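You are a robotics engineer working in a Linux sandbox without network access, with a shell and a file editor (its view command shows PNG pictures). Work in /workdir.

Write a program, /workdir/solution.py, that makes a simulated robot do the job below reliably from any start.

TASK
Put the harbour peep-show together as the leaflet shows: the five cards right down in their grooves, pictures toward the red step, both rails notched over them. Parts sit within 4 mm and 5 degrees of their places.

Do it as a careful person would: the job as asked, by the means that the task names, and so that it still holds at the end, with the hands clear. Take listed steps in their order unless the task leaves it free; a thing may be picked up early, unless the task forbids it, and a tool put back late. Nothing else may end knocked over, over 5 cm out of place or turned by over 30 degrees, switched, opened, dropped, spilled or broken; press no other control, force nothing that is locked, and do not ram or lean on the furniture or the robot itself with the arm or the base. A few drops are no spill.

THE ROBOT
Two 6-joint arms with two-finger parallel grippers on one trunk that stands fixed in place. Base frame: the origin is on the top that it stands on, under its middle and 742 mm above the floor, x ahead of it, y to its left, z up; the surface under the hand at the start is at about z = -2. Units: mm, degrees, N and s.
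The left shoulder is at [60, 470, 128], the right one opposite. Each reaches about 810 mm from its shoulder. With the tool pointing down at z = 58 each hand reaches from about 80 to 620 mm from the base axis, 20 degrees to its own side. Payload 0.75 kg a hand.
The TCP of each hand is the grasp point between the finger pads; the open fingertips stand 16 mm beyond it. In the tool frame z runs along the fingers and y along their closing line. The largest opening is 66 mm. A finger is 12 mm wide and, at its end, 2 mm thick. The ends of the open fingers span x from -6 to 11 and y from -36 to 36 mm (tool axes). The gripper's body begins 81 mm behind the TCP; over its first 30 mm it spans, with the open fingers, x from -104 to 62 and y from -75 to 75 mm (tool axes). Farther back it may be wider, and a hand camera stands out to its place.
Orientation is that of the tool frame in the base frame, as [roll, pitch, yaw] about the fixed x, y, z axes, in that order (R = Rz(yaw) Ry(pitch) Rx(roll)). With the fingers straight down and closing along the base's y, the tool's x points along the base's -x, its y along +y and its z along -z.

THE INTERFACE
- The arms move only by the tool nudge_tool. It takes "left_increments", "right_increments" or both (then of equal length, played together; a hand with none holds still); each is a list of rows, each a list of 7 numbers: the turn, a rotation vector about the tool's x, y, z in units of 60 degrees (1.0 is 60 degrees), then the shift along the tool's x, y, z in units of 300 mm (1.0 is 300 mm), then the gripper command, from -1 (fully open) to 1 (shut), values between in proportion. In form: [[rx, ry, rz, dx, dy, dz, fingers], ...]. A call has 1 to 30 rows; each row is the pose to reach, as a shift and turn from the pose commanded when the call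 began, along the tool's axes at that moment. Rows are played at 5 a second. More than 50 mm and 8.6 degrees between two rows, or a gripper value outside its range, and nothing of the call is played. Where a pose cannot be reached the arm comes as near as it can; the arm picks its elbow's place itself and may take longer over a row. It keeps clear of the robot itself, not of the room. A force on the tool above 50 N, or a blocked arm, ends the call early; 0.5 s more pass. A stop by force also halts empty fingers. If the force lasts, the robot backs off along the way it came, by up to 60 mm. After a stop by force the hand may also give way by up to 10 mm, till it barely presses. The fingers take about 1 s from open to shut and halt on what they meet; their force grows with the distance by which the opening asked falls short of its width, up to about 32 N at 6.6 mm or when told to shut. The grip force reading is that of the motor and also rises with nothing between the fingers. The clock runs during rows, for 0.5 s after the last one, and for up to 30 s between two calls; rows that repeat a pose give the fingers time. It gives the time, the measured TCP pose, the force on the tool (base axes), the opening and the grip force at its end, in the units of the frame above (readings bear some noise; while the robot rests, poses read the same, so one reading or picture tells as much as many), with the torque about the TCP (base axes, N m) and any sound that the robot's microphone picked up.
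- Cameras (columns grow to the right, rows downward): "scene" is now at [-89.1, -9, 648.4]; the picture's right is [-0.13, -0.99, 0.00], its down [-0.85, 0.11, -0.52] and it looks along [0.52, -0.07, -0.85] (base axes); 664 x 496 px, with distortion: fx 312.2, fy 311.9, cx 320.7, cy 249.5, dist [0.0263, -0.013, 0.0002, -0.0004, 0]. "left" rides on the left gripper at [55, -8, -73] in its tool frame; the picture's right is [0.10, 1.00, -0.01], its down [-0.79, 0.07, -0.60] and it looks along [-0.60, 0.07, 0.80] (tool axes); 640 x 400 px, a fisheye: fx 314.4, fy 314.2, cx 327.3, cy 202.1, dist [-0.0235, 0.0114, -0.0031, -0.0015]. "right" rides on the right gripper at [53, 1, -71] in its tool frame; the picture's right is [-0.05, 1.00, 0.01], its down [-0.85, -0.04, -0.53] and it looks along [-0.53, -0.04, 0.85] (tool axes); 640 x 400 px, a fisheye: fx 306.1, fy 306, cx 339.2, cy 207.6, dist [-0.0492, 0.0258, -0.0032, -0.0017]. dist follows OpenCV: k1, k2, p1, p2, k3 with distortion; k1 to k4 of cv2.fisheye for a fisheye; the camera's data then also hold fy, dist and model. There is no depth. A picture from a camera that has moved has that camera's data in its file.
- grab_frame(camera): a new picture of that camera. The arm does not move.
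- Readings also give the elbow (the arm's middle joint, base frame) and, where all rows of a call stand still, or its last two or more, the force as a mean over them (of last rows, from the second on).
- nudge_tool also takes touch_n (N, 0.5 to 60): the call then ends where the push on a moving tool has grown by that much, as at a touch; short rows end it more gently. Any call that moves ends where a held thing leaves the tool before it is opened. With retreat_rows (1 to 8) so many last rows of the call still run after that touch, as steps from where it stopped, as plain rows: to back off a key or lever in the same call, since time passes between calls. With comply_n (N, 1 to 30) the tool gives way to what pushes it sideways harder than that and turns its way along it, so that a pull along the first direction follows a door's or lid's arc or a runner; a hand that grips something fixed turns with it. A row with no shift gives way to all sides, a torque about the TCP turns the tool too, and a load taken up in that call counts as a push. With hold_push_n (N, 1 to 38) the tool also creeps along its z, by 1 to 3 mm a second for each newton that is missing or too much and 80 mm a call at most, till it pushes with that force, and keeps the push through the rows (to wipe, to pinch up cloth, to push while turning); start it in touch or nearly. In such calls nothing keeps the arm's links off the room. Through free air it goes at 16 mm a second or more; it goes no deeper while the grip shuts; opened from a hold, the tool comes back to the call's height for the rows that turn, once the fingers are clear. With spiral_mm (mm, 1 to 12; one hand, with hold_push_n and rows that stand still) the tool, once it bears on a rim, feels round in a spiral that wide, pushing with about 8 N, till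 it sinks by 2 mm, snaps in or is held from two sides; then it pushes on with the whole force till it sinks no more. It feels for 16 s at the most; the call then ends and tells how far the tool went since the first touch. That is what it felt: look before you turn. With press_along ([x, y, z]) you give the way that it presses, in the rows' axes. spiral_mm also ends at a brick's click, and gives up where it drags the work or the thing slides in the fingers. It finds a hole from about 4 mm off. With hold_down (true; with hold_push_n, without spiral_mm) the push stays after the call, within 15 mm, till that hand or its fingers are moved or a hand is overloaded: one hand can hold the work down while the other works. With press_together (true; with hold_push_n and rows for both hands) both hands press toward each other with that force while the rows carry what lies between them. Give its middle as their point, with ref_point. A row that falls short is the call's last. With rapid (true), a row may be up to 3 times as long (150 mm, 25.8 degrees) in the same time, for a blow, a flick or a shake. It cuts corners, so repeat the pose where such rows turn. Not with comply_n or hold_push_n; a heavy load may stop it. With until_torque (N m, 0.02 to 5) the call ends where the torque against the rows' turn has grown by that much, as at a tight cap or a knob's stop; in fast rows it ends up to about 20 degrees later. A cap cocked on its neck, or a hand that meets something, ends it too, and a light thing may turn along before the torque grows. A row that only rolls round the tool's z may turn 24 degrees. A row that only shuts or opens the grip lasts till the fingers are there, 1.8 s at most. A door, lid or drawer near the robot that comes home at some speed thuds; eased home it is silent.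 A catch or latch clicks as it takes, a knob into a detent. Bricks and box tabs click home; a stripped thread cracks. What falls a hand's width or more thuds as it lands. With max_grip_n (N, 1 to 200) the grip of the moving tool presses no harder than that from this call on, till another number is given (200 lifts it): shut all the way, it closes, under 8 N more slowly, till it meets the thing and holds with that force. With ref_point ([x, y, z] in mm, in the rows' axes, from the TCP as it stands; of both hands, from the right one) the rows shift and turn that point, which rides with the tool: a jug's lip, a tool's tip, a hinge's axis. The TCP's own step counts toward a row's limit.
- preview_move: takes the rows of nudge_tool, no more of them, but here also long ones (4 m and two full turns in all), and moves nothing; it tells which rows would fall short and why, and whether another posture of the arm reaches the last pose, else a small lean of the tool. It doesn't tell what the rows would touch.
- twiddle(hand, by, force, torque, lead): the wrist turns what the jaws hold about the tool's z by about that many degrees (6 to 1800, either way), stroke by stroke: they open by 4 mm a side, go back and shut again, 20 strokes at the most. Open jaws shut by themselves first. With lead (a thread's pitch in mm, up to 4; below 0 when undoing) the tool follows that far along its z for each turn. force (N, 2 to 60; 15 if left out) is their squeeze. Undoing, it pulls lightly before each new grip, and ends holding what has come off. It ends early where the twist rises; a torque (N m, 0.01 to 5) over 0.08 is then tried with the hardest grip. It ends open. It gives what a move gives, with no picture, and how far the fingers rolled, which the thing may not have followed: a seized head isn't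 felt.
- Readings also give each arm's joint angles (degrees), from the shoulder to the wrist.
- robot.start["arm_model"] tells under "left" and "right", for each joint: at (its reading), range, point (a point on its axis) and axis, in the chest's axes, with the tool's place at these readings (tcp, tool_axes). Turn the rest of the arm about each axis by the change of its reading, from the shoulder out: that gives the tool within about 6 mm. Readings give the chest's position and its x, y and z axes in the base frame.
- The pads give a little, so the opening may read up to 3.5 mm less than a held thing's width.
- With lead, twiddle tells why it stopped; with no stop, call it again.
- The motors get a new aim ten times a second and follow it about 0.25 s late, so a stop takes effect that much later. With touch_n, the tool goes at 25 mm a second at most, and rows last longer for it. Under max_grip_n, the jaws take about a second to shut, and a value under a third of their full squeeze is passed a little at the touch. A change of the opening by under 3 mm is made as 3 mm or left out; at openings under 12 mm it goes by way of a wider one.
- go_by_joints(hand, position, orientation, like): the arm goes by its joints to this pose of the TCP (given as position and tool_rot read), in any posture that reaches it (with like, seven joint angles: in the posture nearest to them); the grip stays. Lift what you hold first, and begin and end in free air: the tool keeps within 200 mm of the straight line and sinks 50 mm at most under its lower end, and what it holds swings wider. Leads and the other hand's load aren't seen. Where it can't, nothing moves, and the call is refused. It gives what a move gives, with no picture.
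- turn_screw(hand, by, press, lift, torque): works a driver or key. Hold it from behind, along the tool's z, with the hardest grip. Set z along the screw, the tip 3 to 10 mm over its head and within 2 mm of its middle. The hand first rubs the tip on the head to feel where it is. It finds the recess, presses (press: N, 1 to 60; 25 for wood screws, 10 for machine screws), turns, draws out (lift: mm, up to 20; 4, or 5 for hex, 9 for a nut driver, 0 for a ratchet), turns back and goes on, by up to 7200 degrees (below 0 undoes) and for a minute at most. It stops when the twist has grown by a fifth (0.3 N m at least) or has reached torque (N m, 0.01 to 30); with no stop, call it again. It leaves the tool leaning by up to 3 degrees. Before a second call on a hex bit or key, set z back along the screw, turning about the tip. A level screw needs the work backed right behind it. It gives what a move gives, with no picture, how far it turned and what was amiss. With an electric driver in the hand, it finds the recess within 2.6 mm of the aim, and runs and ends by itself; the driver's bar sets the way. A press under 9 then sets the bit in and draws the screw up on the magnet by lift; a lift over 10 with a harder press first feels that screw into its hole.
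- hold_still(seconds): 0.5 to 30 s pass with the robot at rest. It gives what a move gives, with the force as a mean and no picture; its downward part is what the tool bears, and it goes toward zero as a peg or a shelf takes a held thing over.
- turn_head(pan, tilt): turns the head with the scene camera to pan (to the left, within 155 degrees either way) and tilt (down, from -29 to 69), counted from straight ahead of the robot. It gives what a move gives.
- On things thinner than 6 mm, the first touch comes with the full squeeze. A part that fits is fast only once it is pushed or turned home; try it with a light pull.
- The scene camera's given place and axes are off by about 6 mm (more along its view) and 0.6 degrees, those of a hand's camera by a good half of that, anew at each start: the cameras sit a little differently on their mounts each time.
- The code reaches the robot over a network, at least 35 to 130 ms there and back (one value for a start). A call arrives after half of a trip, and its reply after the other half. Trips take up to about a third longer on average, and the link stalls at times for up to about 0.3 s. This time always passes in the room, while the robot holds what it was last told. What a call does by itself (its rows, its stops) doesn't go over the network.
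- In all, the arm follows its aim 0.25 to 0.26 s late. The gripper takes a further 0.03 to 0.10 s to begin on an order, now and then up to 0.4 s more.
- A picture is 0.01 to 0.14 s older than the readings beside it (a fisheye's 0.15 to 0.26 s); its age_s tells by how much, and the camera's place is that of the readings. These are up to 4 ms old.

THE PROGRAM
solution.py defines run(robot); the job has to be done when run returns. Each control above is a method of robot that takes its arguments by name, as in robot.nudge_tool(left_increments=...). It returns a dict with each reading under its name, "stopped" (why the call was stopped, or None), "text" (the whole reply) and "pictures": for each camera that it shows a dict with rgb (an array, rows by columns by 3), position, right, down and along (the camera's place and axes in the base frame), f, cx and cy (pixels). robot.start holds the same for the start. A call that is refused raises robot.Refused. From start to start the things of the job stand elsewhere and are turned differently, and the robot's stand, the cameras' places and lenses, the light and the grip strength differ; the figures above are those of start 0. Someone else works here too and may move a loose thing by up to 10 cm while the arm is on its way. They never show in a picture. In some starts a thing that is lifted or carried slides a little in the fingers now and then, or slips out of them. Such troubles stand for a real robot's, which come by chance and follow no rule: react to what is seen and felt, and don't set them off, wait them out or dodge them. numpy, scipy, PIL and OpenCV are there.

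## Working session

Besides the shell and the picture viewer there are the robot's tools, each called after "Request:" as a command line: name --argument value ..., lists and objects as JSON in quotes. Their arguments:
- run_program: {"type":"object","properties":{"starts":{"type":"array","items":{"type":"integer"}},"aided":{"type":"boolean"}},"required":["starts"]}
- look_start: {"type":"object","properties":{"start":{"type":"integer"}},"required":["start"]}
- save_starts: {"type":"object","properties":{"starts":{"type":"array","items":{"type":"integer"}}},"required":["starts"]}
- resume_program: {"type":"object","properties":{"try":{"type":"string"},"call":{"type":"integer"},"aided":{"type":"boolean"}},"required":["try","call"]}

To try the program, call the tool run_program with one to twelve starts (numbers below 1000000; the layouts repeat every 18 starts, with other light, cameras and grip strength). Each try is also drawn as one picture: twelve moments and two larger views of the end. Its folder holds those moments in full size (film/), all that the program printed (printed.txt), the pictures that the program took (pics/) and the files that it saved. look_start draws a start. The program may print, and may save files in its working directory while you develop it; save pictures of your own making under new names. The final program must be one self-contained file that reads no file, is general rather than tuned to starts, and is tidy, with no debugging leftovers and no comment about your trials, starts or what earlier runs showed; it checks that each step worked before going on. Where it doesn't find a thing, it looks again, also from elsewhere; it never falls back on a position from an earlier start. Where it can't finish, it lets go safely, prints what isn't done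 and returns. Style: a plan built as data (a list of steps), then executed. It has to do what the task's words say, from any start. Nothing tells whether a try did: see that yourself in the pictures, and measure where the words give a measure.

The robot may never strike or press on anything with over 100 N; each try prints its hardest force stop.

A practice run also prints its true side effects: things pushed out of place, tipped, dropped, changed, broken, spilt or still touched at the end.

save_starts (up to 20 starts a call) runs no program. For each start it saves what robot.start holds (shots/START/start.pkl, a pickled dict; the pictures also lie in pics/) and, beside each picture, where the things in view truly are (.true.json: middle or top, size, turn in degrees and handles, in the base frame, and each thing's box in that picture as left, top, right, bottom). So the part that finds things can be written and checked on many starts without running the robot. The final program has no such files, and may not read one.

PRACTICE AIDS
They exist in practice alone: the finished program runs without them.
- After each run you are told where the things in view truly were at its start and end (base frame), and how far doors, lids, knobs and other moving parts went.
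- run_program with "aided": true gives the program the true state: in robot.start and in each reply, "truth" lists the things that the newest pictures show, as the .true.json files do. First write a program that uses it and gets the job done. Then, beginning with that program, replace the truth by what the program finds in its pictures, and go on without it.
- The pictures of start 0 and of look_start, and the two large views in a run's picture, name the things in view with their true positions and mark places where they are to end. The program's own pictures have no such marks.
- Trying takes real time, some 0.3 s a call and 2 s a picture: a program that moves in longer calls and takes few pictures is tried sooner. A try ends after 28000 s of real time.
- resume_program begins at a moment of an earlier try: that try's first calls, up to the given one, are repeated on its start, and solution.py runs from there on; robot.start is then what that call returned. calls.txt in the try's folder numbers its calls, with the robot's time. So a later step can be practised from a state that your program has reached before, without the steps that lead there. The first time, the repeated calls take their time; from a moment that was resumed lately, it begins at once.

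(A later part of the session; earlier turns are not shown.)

```bash
cd /workdir && cat mdl.py && cat base.py kin.py
```

```text
exec(open('src/a_geometry.py').read())
import pickle
np.set_printoptions(precision=2, suppress=True, linewidth=200)
COL=dict(unknown=(0,0,0),robot=(35,35,33),wood=(245,215,115),felt=(112,124,110),ply=(215,160,95),table=(205,140,85),step=(205,45,30),rail=(85,50,28),
  yellow=(250,225,50),green=(70,165,60),red=(215,55,35),blue=(45,95,190),purple=(110,50,125),back=(185,160,130),art=(0,0,0),shade=(85,62,28))
MATERIALS=list(COL)
P0=dict(ox=0.,oy=0.,ct=1.5,bar=94.,n0=47.,n1=63.,nz=107.,side=63.,cwid=75.,chei=112.,lyellow=0.,lblue=0.,lred=0.,lpurple=0.,lgreen=0.,dyellow=0.,dblue=0.,dred=0.,dpurple=0.,dgreen=0.,x0=5.,pitch=28.,gap=4.2,wall=77.,tooth=66.,floor=10.,top=47.,cx=3.,cz=3.5,wend=70.,wc=2.5,wcz=3.,out=85.,fx0=-80.,fx1=80.,sx0=-79.,sx1=-68.,sy=60.,sz=16.,
  ca=52.,cb=53.,cw=11.,c0=.5,c1=10.5,ch=8.,hy=66.,hw=9.,hg=2.,hx=12.,hz=24.,hc=2.,hcz=3.,bx=61.,by=0.,
  yx=161.,yy=-215.,lx=51.,ly=-205.,rx=161.,ry=227.,px=61.,py=200.,gx=-39.,gy=217.6)
def stage_solids(p):
    s=[(box((p['fx0'],p['fx1']),(-p['out'],p['out']),(0,p['floor'])),'wood'),(box((p['sx0'],p['sx1']),(-p['sy'],p['sy']),(p['floor'],p['sz'])),'step')]
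    e=[-p['wend']]+[k*p['pitch']+d*p['gap']/2 for k in range(-2,3) for d in (-1,1)]+[p['wend']]; e=np.array(e)+p['x0']
    for d in (-1,1):
        s.append((bevelled((e[0],e[-1]),(d*p['wall'],d*p['out']),(p['floor'],p['top']),dy=p['wc'],dz=p['wcz']),'wood'))
        for a,b in e.reshape(-1,2): s.append((bevelled((a,b),(d*p['tooth'],d*p['wall']),(p['floor'],p['top']),dx=p['cx'],dz=p['cz']),'wood'))
        for a,b in e[1:-1].reshape(-1,2): s.append((box((a,b),(d*(p['tooth']+.2),d*p['wall']),(p['floor']+2,p['top']-p['cz'])),'shade'))
    return [(np.array(v)+(p['ox'],p['oy'],0),m) for v,m in s]
def holders(p): return dict(yellow=(p['yx'],p['yy']),blue=(p['lx'],p['ly']),red=(p['rx'],p['ry']),purple=(p['px'],p['py']),green=(p['gx'],p['gy']))
def board_solids(p):
    bx=(p['bx']-p['bw'],p['bx']+p['bw']); by=(p['by']-p['bl'],p['by']+p['bl'])
    s=[(box(bx,by,(-1,0)),'felt'),(box(bx,by,(-14,-1)),'ply')]
    for a in (-1,1):
        for b in (-1,1):
            s.append((box((a*(80+p['c0']),a*(80+p['c1'])),(b*p['ca']-p['cw'],b*p['ca']+p['cw']),(0,p['ch'])),'wood'))
            s.append((box((b*p['cb']-p['cw'],b*p['cb']+p['cw']),(a*(85+p['c0']),a*(85+p['c1'])),(0,p['ch'])),'wood'))
            for x,y in holders(p).values():
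                s.append((bevelled((x+a*p['hg'],x+a*p['hx']),(y+b*p['hy']-p['hw'],y+b*p['hy']+p['hw']),(0,p['hz']),dx=p['hc'],dz=p['hcz']),'wood'))
    return s
def card_solids(c,p):
    x=(-p['ct'],p['ct']); W=p['cwid']; H=p['chei']
    low=dict(yellow=p['bar'],green=45,red=20,blue=20,purple=8)[c]
    s=[(box(x,(-W,W),(p['bar'],p['nz'])),c),(box(x,(-p['n0'],p['n0']),(p['nz'],H)),c),(box(x,(-W,W),(0,low)),c)]
    for d in (-1,1): s+=[(box(x,(d*p['n1'],d*W),(p['nz'],H)),c),(box(x,(d*p['side'],d*W),(8,p['bar'])),c)]
    if c!='yellow': s.append((box(x,(-p['side'],p['side']),(low,dict(green=60,red=60,blue=30,purple=p['bar'])[c])),'art'))
    return s
def world_solids(p):
    s=stage_solids(p)+board_solids(p)
    for c,(x,y) in holders(p).items():
        s+=[(carry(turn('y',p['l'+c]),v)+(x+p['d'+c],y,0),m) for v,m in card_solids(c,p)]
    return s
B=pickle.load(open('boards.pkl','rb'))
def board_true(s):
    b=B[s%18]; return frame(b[:3])@turn('z',b[3]+.15), b[4]*.95
RGB=np.array(list(COL.values()),float)
def samples(pic,shape,T):
    """T: camera in the shape's frame"""
    Ti=inverse(T); X=carry(Ti,shape.points); uv=pic.project(X); i=np.nonzero(pic.shows(uv))[0]
    X=X[i];uv=uv[i]; t=pic.project(X+shape.tangents[i]@Ti[:3,:3].T)-uv; ln=np.linalg.norm(t,axis=1); t=unit(t); n=np.c_[-t[:,1],t[:,0]]
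    offs=np.array([-1.5,-.05,.05,1.5])
    r=pic.rays(uv[:,None]+n[:,None]*offs[:,None]).reshape(-1,3)@T[:3,:3].T
    d,m,nr=shape.cast(T[:3,3],r); d=d.reshape(-1,4); m=m.reshape(-1,4); nr=nr.reshape(-1,4,3)
    m[m==0]=MATERIALS.index('table'); nr[np.isinf(d)]=(0,0,1)
    col=RGB[m]*(.68+.32*np.clip(nr[...,2:],0,1))
    ok=(d[:,1:3].min(1)>np.linalg.norm(X,axis=1)-.6)&(np.linalg.norm(col[:,1]-col[:,2],axis=1)>25)&(m!=MATERIALS.index('art')).all(1)
    ok&=(np.linalg.norm(col[:,0]-col[:,1],axis=1)<20)&(np.linalg.norm(col[:,3]-col[:,2],axis=1)<20)&(ln>.15)
    return i[ok],uv[ok],n[ok],col[ok][:,1:3],m[ok][:,1:3],ln[ok]
def overlay(pic,uv,f=2,col=(0,0,255),im=None):
    if im is None: im=cv2.resize(np.clip(pic.rgb[...,::-1],0,255).astype(np.uint8),None,fx=f,fy=f,interpolation=cv2.INTER_CUBIC)
    for u in (uv+.5)*f-.5: cv2.circle(im,(int(u[0]*16),int(u[1]*16)),14,col,-1,cv2.LINE_AA,4)
    return im
def response(pic,uv,n,col):
    # uv [...,N,2]
    a=pic.colours(uv-n*1.);b=pic.colours(uv+n*1.)
    o=np.log(b+15)-np.log(a+15); e=np.log(col[:,1]+15)-np.log(col[:,0]+15)
    cs=(unit(o)*unit(e)).sum(-1); mag=np.linalg.norm(o,axis=-1)/np.linalg.norm(e,axis=-1)
    return np.clip(cs,0,1)**3*np.minimum(mag,.6)
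def coarse(pic,shape,T,rng=40):
    i,uv,n,col,m,ln=samples(pic,shape,T); k=np.random.RandomState(0).permutation(len(i))[:500]; uv,n,col=uv[k],n[k],col[k]
    X=carry(inverse(T),shape.points[i[k]]); best=(0,None)
    keep=pic.rgb; pic.rgb=cv2.GaussianBlur(keep,(0,0),2)
    for rz in np.radians([-3,-1.5,0,1.5,3]):
        W=np.array([(a,b,rz) for a in np.arange(-rng,rng+1,3)/300 for b in np.arange(-rng,rng+1,3)/300])
        R=Rotation.from_rotvec(W).as_matrix()
        s=response(pic,pic.project(X@R),n*3,col).mean(1)
        if s.max()>best[0]: best=(s.max(),R[s.argmax()])
    pic.rgb=keep
    return T@frame(rotation=best[1])
def match(pic,uv,n,col,rng):
    t=np.arange(-rng-2,rng+2.1,.5); prof=pic.colours(uv[:,None]+n[:,None]*t[:,None])
    g=prof[:,4:]-prof[:,:-4]; t=t[2:-2]; e=col[:,1]-col[:,0]
    r=(g*unit(e)[:,None]).sum(-1); cs=r/(np.linalg.norm(g,axis=-1)+1e-6)
    dark=np.minimum(prof[:,4:].max(-1),prof[:,:-4].max(-1))
    pk=(r[:,1:-1]>=r[:,2:])&(r[:,1:-1]>r[:,:-2])&(cs[:,1:-1]>.8)&(r[:,1:-1]>14)&(pic.colours(uv[:,None]+n[:,None]*t[1:-1,None],pic.mask)<.5)
    sc=pk*np.minimum(r[:,1:-1],.6*np.linalg.norm(e,axis=1)[:,None])*np.exp(-.5*(t[1:-1]/(rng*.7))**2)
    j=sc.argmax(1)+1; a=np.arange(len(j)); ok=sc.max(1)>0
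    y0,y1,y2=r[a,j-1],r[a,j],r[a,j+1]
    return t[j]+.25*(y0-y2)/np.minimum(y0-2*y1+y2,-1e-6)*ok,ok
def fit(pic,shape,T,rngs=(10,8,6,4,3,2),use=None):
    for rng in rngs:
        i,uv,n,col,m,ln=samples(pic,shape,T); d,ok=match(pic,uv,n,col,rng); tot=len(ok)
        if use is not None: ok&=use[i]
        i,n,tg,w0=i[ok],n[ok],(uv+n*d[:,None])[ok],np.minimum(ln[ok],1)
        def res(T): return ((pic.project(carry(inverse(T),shape.points[i]))-tg)*n).sum(1)
        for c in (rng,rng/2,rng/3,rng/4):
            r=res(T); J=np.array([res(T@frame(e[:3],rotation_of(e[3:])))-r for e in np.eye(6)*1e-5]).T/1e-5
            w=w0/(1+(r/max(c,.5))**2); x=-np.linalg.solve(J.T@(J*w[:,None])+np.diag([.1]*3+[1e3]*3),J.T@(w*r)); T=T@frame(x[:3],rotation_of(x[3:]))
    return T,i,n,tg,res(T),tot

def mk(d):
    p=Picture(d); b=cv2.GaussianBlur(p.rgb,(0,0),1); m=((b.max(2)<62)&(b.max(2)-b.min(2)<14)).astype(np.uint8)
    p.mask=cv2.dilate(cv2.morphologyEx(m,cv2.MORPH_OPEN,np.ones((7,7))),np.ones((9,9))).astype(np.float32); return p
import numpy as np, cv2, pickle, time
from scipy.spatial.transform import Rotation as Rot

def rpy(a): return Rot.from_euler('xyz', a, degrees=True).as_matrix()
def Rz(a): return Rot.from_euler('z', a, degrees=True).as_matrix()
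def Ry(a): return Rot.from_euler('y', a, degrees=True).as_matrix()
def Rx(a): return Rot.from_euler('x', a, degrees=True).as_matrix()
def rv(R): return Rot.from_matrix(R).as_rotvec(degrees=True)
DOWN = np.diag([-1., 1., -1.])
np.set_printoptions(precision=2, suppress=True, linewidth=200)

class Bot:
    def __init__(s, robot):
        s.r = robot; s.last = robot.start; s.grip = {'left': -1, 'right': -1}
        s.log = []
        s.cmd = {h: (s.pose(h)[0], DOWN) for h in s.grip}
    def pose(s, h):
        return np.array(s.last[h+'_position'], float), rpy(s.last[h+'_tool_rot'])
    def go(s, h, p, R=None, g=None, step=40, hold=1, **kw):
        if g is not None: s.grip[h] = g
        p0, R0 = s.cmd[h]
        if R is None: R = R0
        p = np.array(p, float)
        t = R0.T@(p-p0); w = rv(R0.T@R)
        n = int(max(1, np.ceil(np.linalg.norm(t)/step), np.ceil(np.linalg.norm(w)/8)))
        rows = [list(w*min(k, n)/n/60)+list(t*min(k, n)/n/300)+[s.grip[h]] for k in range(1, n+1+hold)]
        s.last = s.r.nudge_tool(**{h+'_increments': rows}, **kw)
        s.cmd[h] = (p, R)
        pm, Rm = s.pose(h)
        ex = [l for l in s.last['text'].split('\n') if 'reach' in l or 'short' in l]
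        print(h, p, 'err', pm-p, rv(Rm@R.T), 'F', s.last[h+'_wrist_force'], s.last[h+'_joint angles'], s.last['stopped'], ex)
        return s.last
    def snap(s, cam, tag=''):
        r = s.r.grab_frame(camera=cam)
        s.log.append(dict(tag=tag, cam=cam, pic=r['pictures'][cam], truth=r.get('truth'), cmd=dict(s.cmd), read={k: v for k, v in s.last.items() if k not in ('pictures',)}))
        return r
    def save(s):
        pickle.dump(s.log, open('log.pkl', 'wb'))
import numpy as np
from scipy.spatial.transform import Rotation as Rot
import cv2
def rotv(w): return cv2.Rodrigues(np.asarray(w,float))[0]
def logr(R): return Rot.from_matrix(R).as_rotvec()
class Kin:
    def __init__(s, m, chest):
        k=[0,1,3,4,5,6]
        s.q0=np.radians(np.array(m['at'])[k]); s.pt=np.array(m['point'])[k]+chest
        s.ax=np.array(m['axis'])[k]; s.ax/=np.linalg.norm(s.ax,axis=1)[:,None]
        s.tcp=np.array(m['tcp'])+chest; s.R=Rot.from_matrix(np.array(m['tool_axes']).T).as_matrix()
    def fk(s,q,jac=False):
        R=np.eye(3); t=np.zeros(3); A=[];P=[]
        for a,p,d in zip(s.ax,s.pt,q-s.q0):
            A.append(R@a); P.append(R@p+t); r=rotv(a*d); t=t+R@(p-r@p); R=R@r
        p=R@s.tcp+t
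        if jac: return p,R@s.R,np.vstack([np.cross(A,p-np.array(P)).T,np.array(A).T])
        return p,R@s.R
    def ik(s,p,R,q):
        q=q.copy()
        for i in range(30):
            a,b,J=s.fk(q,True); e=np.r_[p-a,logr(R@b.T)]
            if abs(e).max()<1e-6: break
            q+=np.clip(np.linalg.solve(J,e),-.3,.3)
        return q
```

View /workdir/start0/pics/000_scene.png

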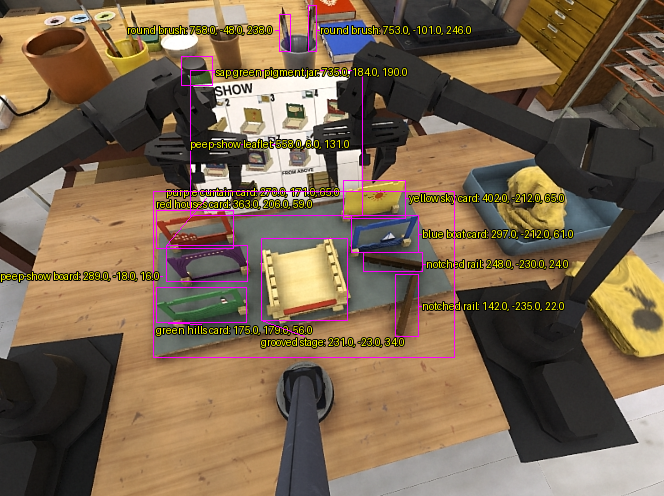

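```bash
cd /workdir && python3 -c "
import pickle,json,numpy as np
p=pickle.load(open('params3.pkl','rb')); print({k:round(float(v),1) for k,v in p.items()})
s=pickle.load(open('shots/6/start.pkl','rb')); print(s.keys()); print({k:v for k,v in s['pictures']['scene'].items() if k!='rgb'}); print({k:v for k,v in s['pictures']['left'].items() if k!='rgb'}); print(s['arm_model'])
print(open('shots/6/pics/000_scene.true.json').read()[:3000] if True else '')
"; ls shots/6/pics; ls runs/004_start0 runs/004_start0/film; cat show.py; cat g1.py
```

```text
{'ox': 0.0, 'oy': 0.3, 'ct': 1.6, 'bar': 96.2, 'n0': 45.4, 'n1': 58.9, 'nz': 106.1, 'side': 62.3, 'cwid': 75.3, 'chei': 112.2, 'lyellow': 0.1, 'lblue': -0.1, 'lred': -0.1, 'lpurple': -1.7, 'lgreen': -0.4, 'dyellow': -0.2, 'dblue': 0.0, 'dred': -0.1, 'dpurple': 0.2, 'dgreen': -0.2, 'x0': 5.9, 'pitch': 28.1, 'gap': 3.8, 'wall': 76.0, 'tooth': 66.0, 'floor': 11.5, 'top': 46.5, 'cx': 2.1, 'cz': 3.7, 'wend': 72.2, 'wc': 2.1, 'wcz': 2.7, 'out': 85.5, 'fx0': -80.5, 'fx1': 79.9, 'sx0': -78.7, 'sx1': -67.9, 'sy': 59.8, 'sz': 18.2, 'ca': 61.2, 'cb': 56.3, 'cw': 11.8, 'c0': 1.6, 'c1': 11.0, 'ch': 6.3, 'hy': 68.3, 'hw': 9.1, 'hg': 2.2, 'hx': 12.0, 'hz': 23.6, 'hc': 0.8, 'hcz': 2.1, 'bx': 61.3, 'by': 0.5, 'yx': 161.4, 'yy': -215.1, 'lx': 51.2, 'ly': -205.6, 'rx': 161.7, 'ry': 226.8, 'px': 61.2, 'py': 201.3, 'gx': -39.3, 'gy': 216.3, 'bw': 160.1, 'bl': 340.7}
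dict_keys(['stopped', 'text', 't', 'left_position', 'left_tool_rot', 'left_wrist_force', 'left_moment', 'left_opening', 'left_grip_force', 'left_joint angles', 'left_elbow', 'right_position', 'right_tool_rot', 'right_wrist_force', 'right_moment', 'right_opening', 'right_grip_force', 'right_joint angles', 'right_elbow', 'chest position', 'chest axes', 'head pan, tilt', 'pictures', 'arm_model'])
{'position': array([-86.9,  -7.9, 650.6]), 'right': array([-0.1084, -0.9941,  0.    ]), 'down': array([-0.8311,  0.0906, -0.5487]), 'along': array([ 0.5455, -0.0595, -0.836 ]), 'f': 316.0, 'cx': 325.3, 'cy': 246.4, 'fy': 317.0, 'dist': array([ 0.0622, -0.0106, -0.0002, -0.0006,  0.    ]), 'model': 'radial', 'age_s': 0.023}
{'position': array([237. ,  58.4, 347.9]), 'right': array([-0.0837,  0.9964, -0.0117]), 'down': array([0.8068, 0.0746, 0.5862]), 'along': array([ 0.5849,  0.0396, -0.8102]), 'f': 312.3, 'cx': 320.6, 'cy': 196.9, 'fy': 312.1, 'dist': array([-0.0258,  0.0104, -0.0058, -0.001 ]), 'model': 'fisheye', 'age_s': 0.197}
{'left': {'at': [61.21, 26.05, 0.0, 43.24, 0.06, 111.44, 61.09], 'range': [[-175.0, 175.0], [-104.0, 70.0], [0.0, 0.0], [2.0, 178.0], [-175.0, 175.0], [-105.0, 126.0], [-175.0, 175.0]], 'point': [[60.0, 470.0, -48.0], [60.0, 470.0, 0.0], [60.0, 470.0, 0.0], [149.2, 307.7, 243.4], [239.3, 143.7, 314.2], [284.4, 61.8, 349.5], [283.6, 62.9, 244.8]], 'axis': [[0.0, 0.0, -1.0], [0.8764, 0.4816, 0.0], [0.0, 0.0, 0.0], [0.8764, 0.4816, 0.0], [-0.4505, 0.8197, -0.3537], [0.8765, 0.4813, -0.0009], [0.0069, -0.0107, 0.9999]], 'slides': [False, False, False, False, False, False, False], 'tcp': [283.1, 63.9, 149.8], 'tool_axes': [[-1.0, 0.0016, 0.0061], [0.0016, 0.9999, 0.0107], [-0.0061, 0.0107, -0.9999]]}, 'right': {'at': [50.66, 10.08, 0.0, 77.21, -0.02, 93.36, 50.49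], 'range': [[-175.0, 175.0], [-104.0, 70.0], [0.0, 0.0], [2.0, 178.0], [-175.0, 175.0], [-105.0, 126.0], [-175.0, 175.0]], 'point': [[60.0, -470.0, -48.0], [60.0, -470.0, 0.0], [60.0, -470.0, 0.0], [130.5, -384.0, 285.0], [257.1, -229.5, 294.5], [320.4, -152.3, 299.2], [319.7, -153.2, 194.4]], 'axis': [[0.0, 0.0, 1.0], [-0.7734, 0.6339, 0.0], [0.0, 0.0, 0.0], [-0.7734, 0.6339, 0.0], [0.6332, 0.7726, 0.0474], [-0.7734, 0.6339, -0.0004], [-0.0068, -0.009, -0.9999]], 'slides': [False, False, False, False, False, False, False], 'tcp': [319.1, -154.1, 99.5], 'tool_axes': [[-1.0, -0.0023, 0.0061], [-0.0023, 1.0, -0.009], [-0.006, -0.009, -0.9999]]}}
{"time_s": 0.0, "things": [{"name": "yellow sky card", "centre": [450.0, -251.0, 61.0], "size": [140.0, 3.0, 105.0], "yaw": -92.0, "tilt": 0, "foot_top_z": [8.0, 113.0], "box": [367, 169, 430, 203]}, {"name": "green hills card", "centre": [274.0, 159.0, 52.0], "size": [140.0, 3.0, 105.0], "yaw": -92.0, "tilt": 0, "foot_top_z": [-9.0, 113.0], "box": [188, 246, 265, 276]}, {"name": "red houses card", "centre": [461.0, 162.0, 55.0], "size": [140.0, 3.0, 105.0], "yaw": -92.0, "tilt": 1, "foot_top_z": [-3.0, 114.0], "box": [196, 179, 264, 212]}, {"name": "blue boat card", "centre": [347.0, -239.0, 57.0], "size": [140.0, 3.0, 105.0], "yaw": -92.0, "tilt": 0, "foot_top_z": [1.0, 113.0], "box": [370, 202, 438, 235]}, {"name": "purple curtain card", "centre": [369.0, 140.0, 61.0], "size": [140.0, 3.0, 105.0], "yaw": -92.0, "tilt": 2, "foot_top_z": [8.0, 114.0], "box": [201, 209, 272, 242]}, {"name": "notched rail", "centre": [296.0, -237.0, 21.0], "size": [11.0, 131.0, 25.0], "yaw": 177.0, "tilt": 0, "foot_top_z": [8.0, 34.0], "box": [374, 241, 432, 253]}, {"name": "notched rail", "centre": [180.0, -209.0, 9.0], "size": [11.0, 131.0, 25.0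], "yaw": -2.0, "tilt": 99, "foot_top_z": [-5.0, 23.0], "box": [372, 277, 433, 315]}, {"name": "grooved stage", "centre": [305.0, -46.0, 30.0], "size": [159.0, 150.0, 44.0], "yaw": -92.0, "tilt": 0, "foot_top_z": [8.0, 52.0], "box": [286, 217, 360, 285]}, {"name": "peep-show board", "centre": [362.0, -47.0, 13.0], "size": [636.0, 299.0, 36.0], "yaw": -92.0, "tilt": 0, "foot_top_z": [-5.0, 31.0], "box": [180, 182, 465, 302]}, {"name": "peep-show leaflet", "centre": [632.0, -55.0, 128.0], "size": [420.0, 193.0, 265.0], "yaw": -92.0, "tilt": 0, "foot_top_z": [-5.0, 261.0], "box": [224, 54, 393, 191]}]}
000_left.json
000_left.png
000_left.true.json
000_right.json
000_right.png
000_right.true.json
000_scene.json
000_scene.png
000_scene.true.json
runs/004_start0:
calls.txt
film
film.png
log.pkl
pics
printed.txt
solution.py

runs/004_start0/film:
00_0s.png
01_6s.png
02_19s.png
03_39s.png
04_50s.png
05_62s.png
06_73s.png
07_85s.png
08_97s.png
09_116s.png
10_133s.png
11_146s.png
import pickle,sys,cv2,numpy as np
def mont(ims,cols,out,fx=1):
    h=max(i.shape[0] for i in ims); w=max(i.shape[1] for i in ims)
    ims=[cv2.copyMakeBorder(i,0,h-i.shape[0],0,w-i.shape[1],0) for i in ims]
    while len(ims)%cols: ims.append(np.zeros_like(ims[0]))
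    m=np.vstack([np.hstack(ims[r:r+cols]) for r in range(0,len(ims),cols)])
    if fx!=1: m=cv2.resize(m,None,fx=fx,fy=fx,interpolation=cv2.INTER_CUBIC if fx>1 else cv2.INTER_AREA)
    cv2.imwrite(out,m)
if __name__=='__main__':
    L=pickle.load(open(sys.argv[1]+'/log.pkl','rb'))
    ims=[]
    for i in eval(sys.argv[2]):
        im=L[i]['pic']['rgb'][...,::-1].copy()
        if len(sys.argv)>5: im=im[::-1,::-1].copy()
        cv2.putText(im,f"{i} {L[i]['tag']}",(5,20),0,.6,(255,255,255),2); ims.append(im)
    mont(ims,int(sys.argv[3]),'v/a.png',float(sys.argv[4]))
from mdl import *; from show import mont; from base import rpy
from scipy.optimize import least_squares
L=pickle.load(open('runs/004_start0/log.pkl','rb'))
D=[]
for k in (24,25,26,27,45,46,47,48,1,6,7,9,28,31,32):
    l=L[k];h=l['cam'];r=l['read']; pic=Picture(l['pic']); D.append((int(h=='right'),pic,inverse(frame(r[h+'_position'],rpy(r[h+'_tool_rot'])))@pic.pose,r[h+'_opening']))
for s in range(1,20):
    r=pickle.load(open(f'shots/{s}/start.pkl','rb'))
    for h in ('left','right'):
        pic=Picture(r['pictures'][h]); D.append((2*s+int(h=='right'),pic,inverse(frame(r[h+'_position'],rpy(r[h+'_tool_rot'])))@pic.pose,r[h+'_opening']))
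# chain: outer-front base, outer-front tip, inner-front tip, inner-back tip, inner-back base
def pts(p,o,side):
    V=np.array([[p[0],p[1],-25],[p[2],p[3],16],[p[2],p[4],16],[p[5],p[4],16],[p[6],p[7],-25]])+[0,o/2,0]; V[:,1]*=side
    P=[];T=[]
    for a,b,f in ((0,1,np.linspace(.1,.95,14)),(1,2,[.5]),(2,3,[.2,.4,.6,.8]),(3,4,np.linspace(.05,.9,14))):
        P+= [V[a]+x*(V[b]-V[a]) for x in f]; T+=[unit(V[b]-V[a])*side]*len(f)
    return np.array(P),np.array(T)
def cam(C,e): return frame(e[:3])@C@frame(rotation=rotation_of(np.radians(e[3:])))
x=np.r_[[14,22,6,2,0,-6,-14,2.],np.zeros(240)]
for rg in (25,12,5,3,2):
    M=[]
    for c,pic,C,o in D:
        P,T=[np.vstack(a) for a in zip(*[pts(x[:8],o,s) for s in (-1,1)])]; Ti=inverse(cam(C,x[8+6*c:14+6*c]))
        uv=pic.project(carry(Ti,P)); t=unit(pic.project(carry(Ti,P+T))-uv); n=np.c_[-t[:,1],t[:,0]]*-1
        if (n[14]@(uv[14]-uv[0]))<0: n=-n
        s=np.arange(-rg-1,rg+1.1,.25); pr=pic.colours(uv[:,None]+n[:,None]*s[:,None]).max(-1); g=(pr[:,8:]-pr[:,:-8]); s=s[4:-4]
        inner=pic.colours(uv[:,None]+n[:,None]*(s[:,None]-3)).max(-1); g=g*(inner<70)
        j=g.argmax(1); M.append((uv+n*s[j][:,None],n,g.max(1)>20))
    def res(x):
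        out=[]
        for (c,pic,C,o),(tg,n,ok) in zip(D,M):
            P=PP[o] if (x[:8]==X0).all() else np.vstack([pts(x[:8],o,s)[0] for s in (-1,1)])
            out.append(((pic.project(carry(inverse(cam(C,x[8+6*c:14+6*c])),P))-tg)*n).sum(1)*ok)
        return np.r_[np.ravel(out),(x[8:].reshape(-1,6)/[3,3,3,.3,.3,.3]).ravel()*.5]
    X0=x[:8].copy(); PP={o:np.vstack([pts(X0,o,s)[0] for s in (-1,1)]) for _,_,_,o in D}
    S=np.zeros((len(res(x)),len(x))); S[:66*len(D),:8]=1
    for i,d in enumerate(D): S[66*i:66*i+66,8+6*d[0]:14+6*d[0]]=1
    S[66*len(D):,8:]=np.eye(240)
    x=least_squares(res,x,jac_sparsity=S,loss='soft_l1',f_scale=max(.5,rg/8),max_nfev=25,x_scale='jac').x; print(rg,x[:8],np.median(abs(res(x))))
E_=x[8:].reshape(-1,6); print(E_[:2],E_.mean(0),E_.std(0),abs(E_).max(0))
ims=[]
for c,pic,C,o in [D[i] for i in (1,3,6,10)]:
    P=np.vstack([pts(x[:8],o,s)[0] for s in (-1,1)]); ims.append(overlay(pic,pic.project(carry(inverse(cam(C,x[8+6*c:14+6*c])),P)),3)[420:960,600:1500])
mont(ims,2,'v/a.png')
```

```bash
cd /workdir && python3 show.py runs/004_start0 "[1,5,10,16,22,28,34,40,46]" 3 1.0; cat k2.py e2.py
```

```text
from mdl import *; from kin import Kin; from base import rpy
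from scipy.optimize import least_squares
st=pickle.load(open('shots/0/start.pkl','rb'))
L=pickle.load(open('runs/004_start0/log.pkl','rb')); poses=pickle.load(open('poses3.pkl','rb')); TB,s=board_true(0)
for h in ('left','right'):
    K=Kin(st['arm_model'][h],np.array([0,0,128.])); D=[]
    for k,l in enumerate(L):
        if l['cam']!=h or k in (25,26,27,46,47,48): continue
        r=l['read']; q=np.radians(np.array(r[h+'_joint angles'])[[0,1,3,4,5,6]]); Tm=frame(r[h+'_position'],rpy(r[h+'_tool_rot']))
        q=K.ik(Tm[:3,3],Tm[:3,:3],q); T=poses[k].copy(); T[:3,3]*=s; T=TB@T
        D.append((k,q,inverse(Tm)@Picture(l['pic']).pose,T,K.ik(*l['cmd'][h],q)))
    def res(x,pr=False):
        o=[]
        for k,q,C,T,qc in D:
            p,R,J=K.fk(q,True)
            Tt=frame(x[18:21])@T@inverse(frame(x[6:9],rotation_of(np.radians(x[9:12])))@C)
            qt=K.ik(Tt[:3,3],Tt[:3,:3],q); e=np.degrees(qt-q)-x[:6]+x[12:18]*J[2]/300
            ep=J@np.radians(e)
            if pr: print(k,np.degrees(q).round(0),e,np.degrees(qc-q).round(1),ep[:3].round(1))
            o.append(e/.2)
        return np.r_[np.ravel(o),x[:6]/2,x[6:9]/3.5,x[9:12]/2,x[12:18]/1,x[18:21]/.5]
    x=least_squares(res,np.zeros(21),loss='soft_l1').x; res(x,True); print(h,x[:6],x[6:12],x[12:18],x[18:])
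def run(robot):
    b = Bot(robot)
    for h in ('left','right'): b.go(h, b.cmd[h][0])
    p0 = b.cmd['right'][0]; p1 = b.cmd['left'][0]
    b.go('left', [250, 300, 280], DOWN)
    b.go('right', [250, -330, 280], DOWN)
    b.snap('scene')
    Y = Rz(5)
    for p, R in [([240,-23,170], Y@DOWN), ([250,-23,130], Y@Ry(25)@DOWN), ([200,-26,90], Y@Ry(-20)@DOWN), ([231,-23,150], Y@Rz(45)@DOWN),
                 ([231,-23,220], Y@Rz(90)@DOWN), ([231,-23,150], Y@Rz(90)@DOWN), ([231,-5,70], Y@Rx(20)@Rz(90)@DOWN), ([228,25,75], Y@Rz(90)@DOWN), ([231,-40,80], Y@Rz(90)@DOWN),
                 ([231,-23,170], Y@Rz(90)@DOWN), ([231,-23,170], Y@DOWN), ([231,-23,170], Y@Rx(30)@Rz(-90)@DOWN), ([231,-23,170], Y@DOWN),
                 ([380,-212,170], Y@DOWN), ([345,-215,150], Y@Ry(-10)@DOWN),([250,-215,150], Y@Ry(-10)@DOWN), ([250,-215,100], Y@Ry(-30)@DOWN), ([235,-225,70], Rz(-19)@Ry(-20)@DOWN), ([235,-225,170], DOWN), ([130,-235,80], Rz(60)@DOWN), ([140,-235,180], Rz(60)@DOWN), ([297,-212,170], Y@Rz(90)@DOWN), ([402,-212,170], Y@Rz(90)@DOWN)]:
        b.go('right', p, R, hold=2); b.snap('right', 'r')
    b.go('right', p0, DOWN)
    for g in (-1, 0, .5, 1):
        b.go('right', p0, DOWN, g=g, hold=3); b.snap('right', 'g%g' % g); print(b.last['right_opening'], b.last['right_grip_force'])
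    for ax in range(3):
        for d in (1,2,3,4,6,8,7,6,5,4,2,0):
            b.go('right', p0+np.eye(3)[ax]*d, hold=0)
    b.go('right', [250, -330, 280], DOWN)
    for p, R in [([240,-23,170], Y@DOWN), ([231,-23,150], Y@Rz(-45)@DOWN), ([231,-23,200], Y@Rz(-90)@DOWN), ([231,-23,150], Y@Rz(-90)@DOWN), ([231,-40,70], Y@Rx(-20)@Rz(-90)@DOWN), ([231,-23,170], Y@Rz(-90)@DOWN),
                 ([231,-23,170], Y@DOWN), ([231,-23,170], Y@Rx(-30)@Rz(90)@DOWN), ([231,-23,170], Y@DOWN),
                 ([330,203,150], Y@Ry(-10)@DOWN), ([235,168,150], Y@Ry(-10)@DOWN), ([130,175,150], Y@Ry(-10)@DOWN), ([125,175,100], Y@Ry(-30)@DOWN), ([130,175,170], Y@DOWN), ([175,179,170], Y@Rz(-90)@DOWN), ([270,171,170], Y@Rz(-90)@DOWN), ([363,206,170], Y@Rz(-90)@DOWN)]:
        b.go('left', p, R, hold=2); b.snap('left', 'l')
    b.go('left', p1, DOWN)
    for g in (-1, 0, .5, 1):
        b.go('left', p1, DOWN, g=g, hold=3); b.snap('left', 'g%g' % g); print(b.last['left_opening'], b.last['left_grip_force'])
    b.save()
```

View /workdir/v/a.png

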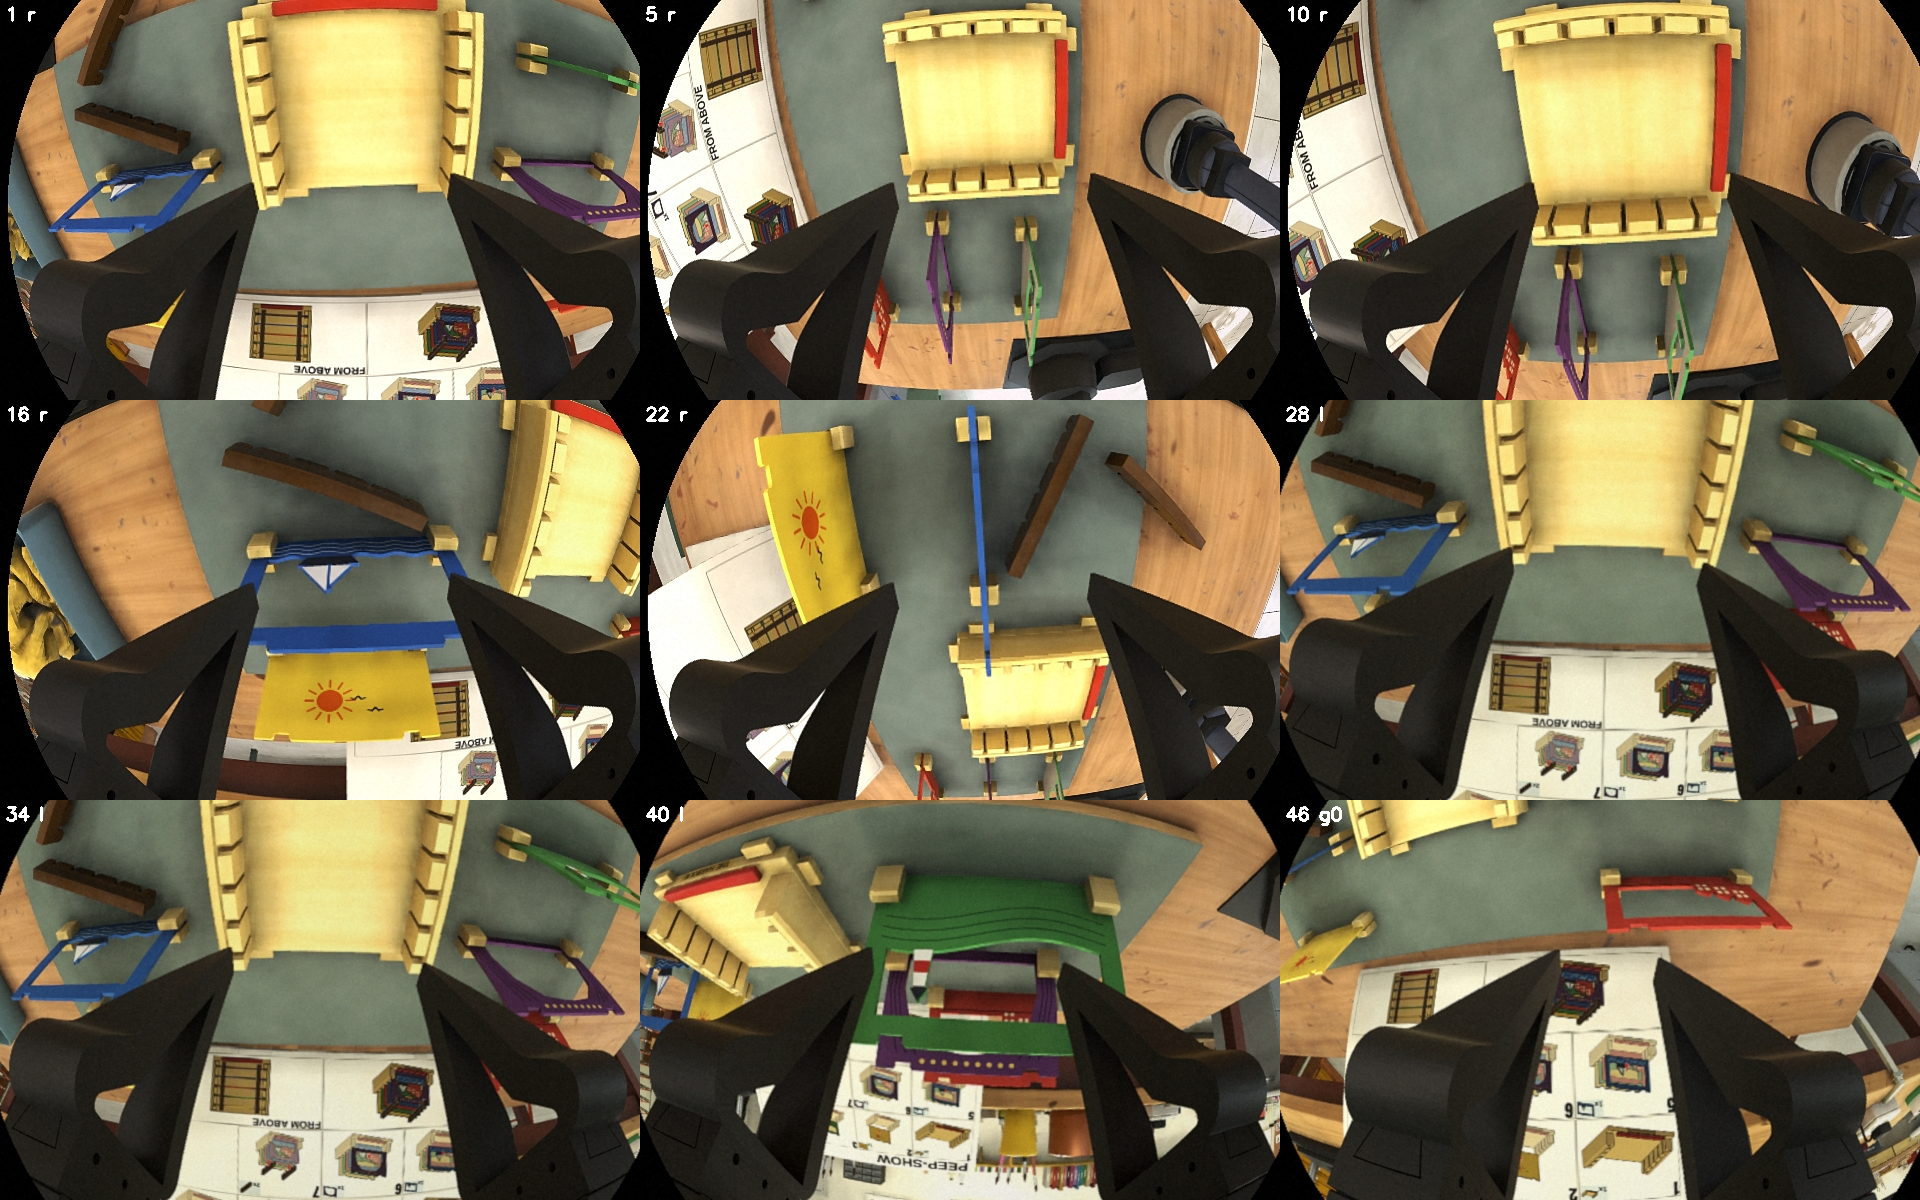

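```bash
cd /workdir && python3 show.py runs/004_start0 "[17,18,19,20]" 2 1.5 r
```

```text
(no output)
```

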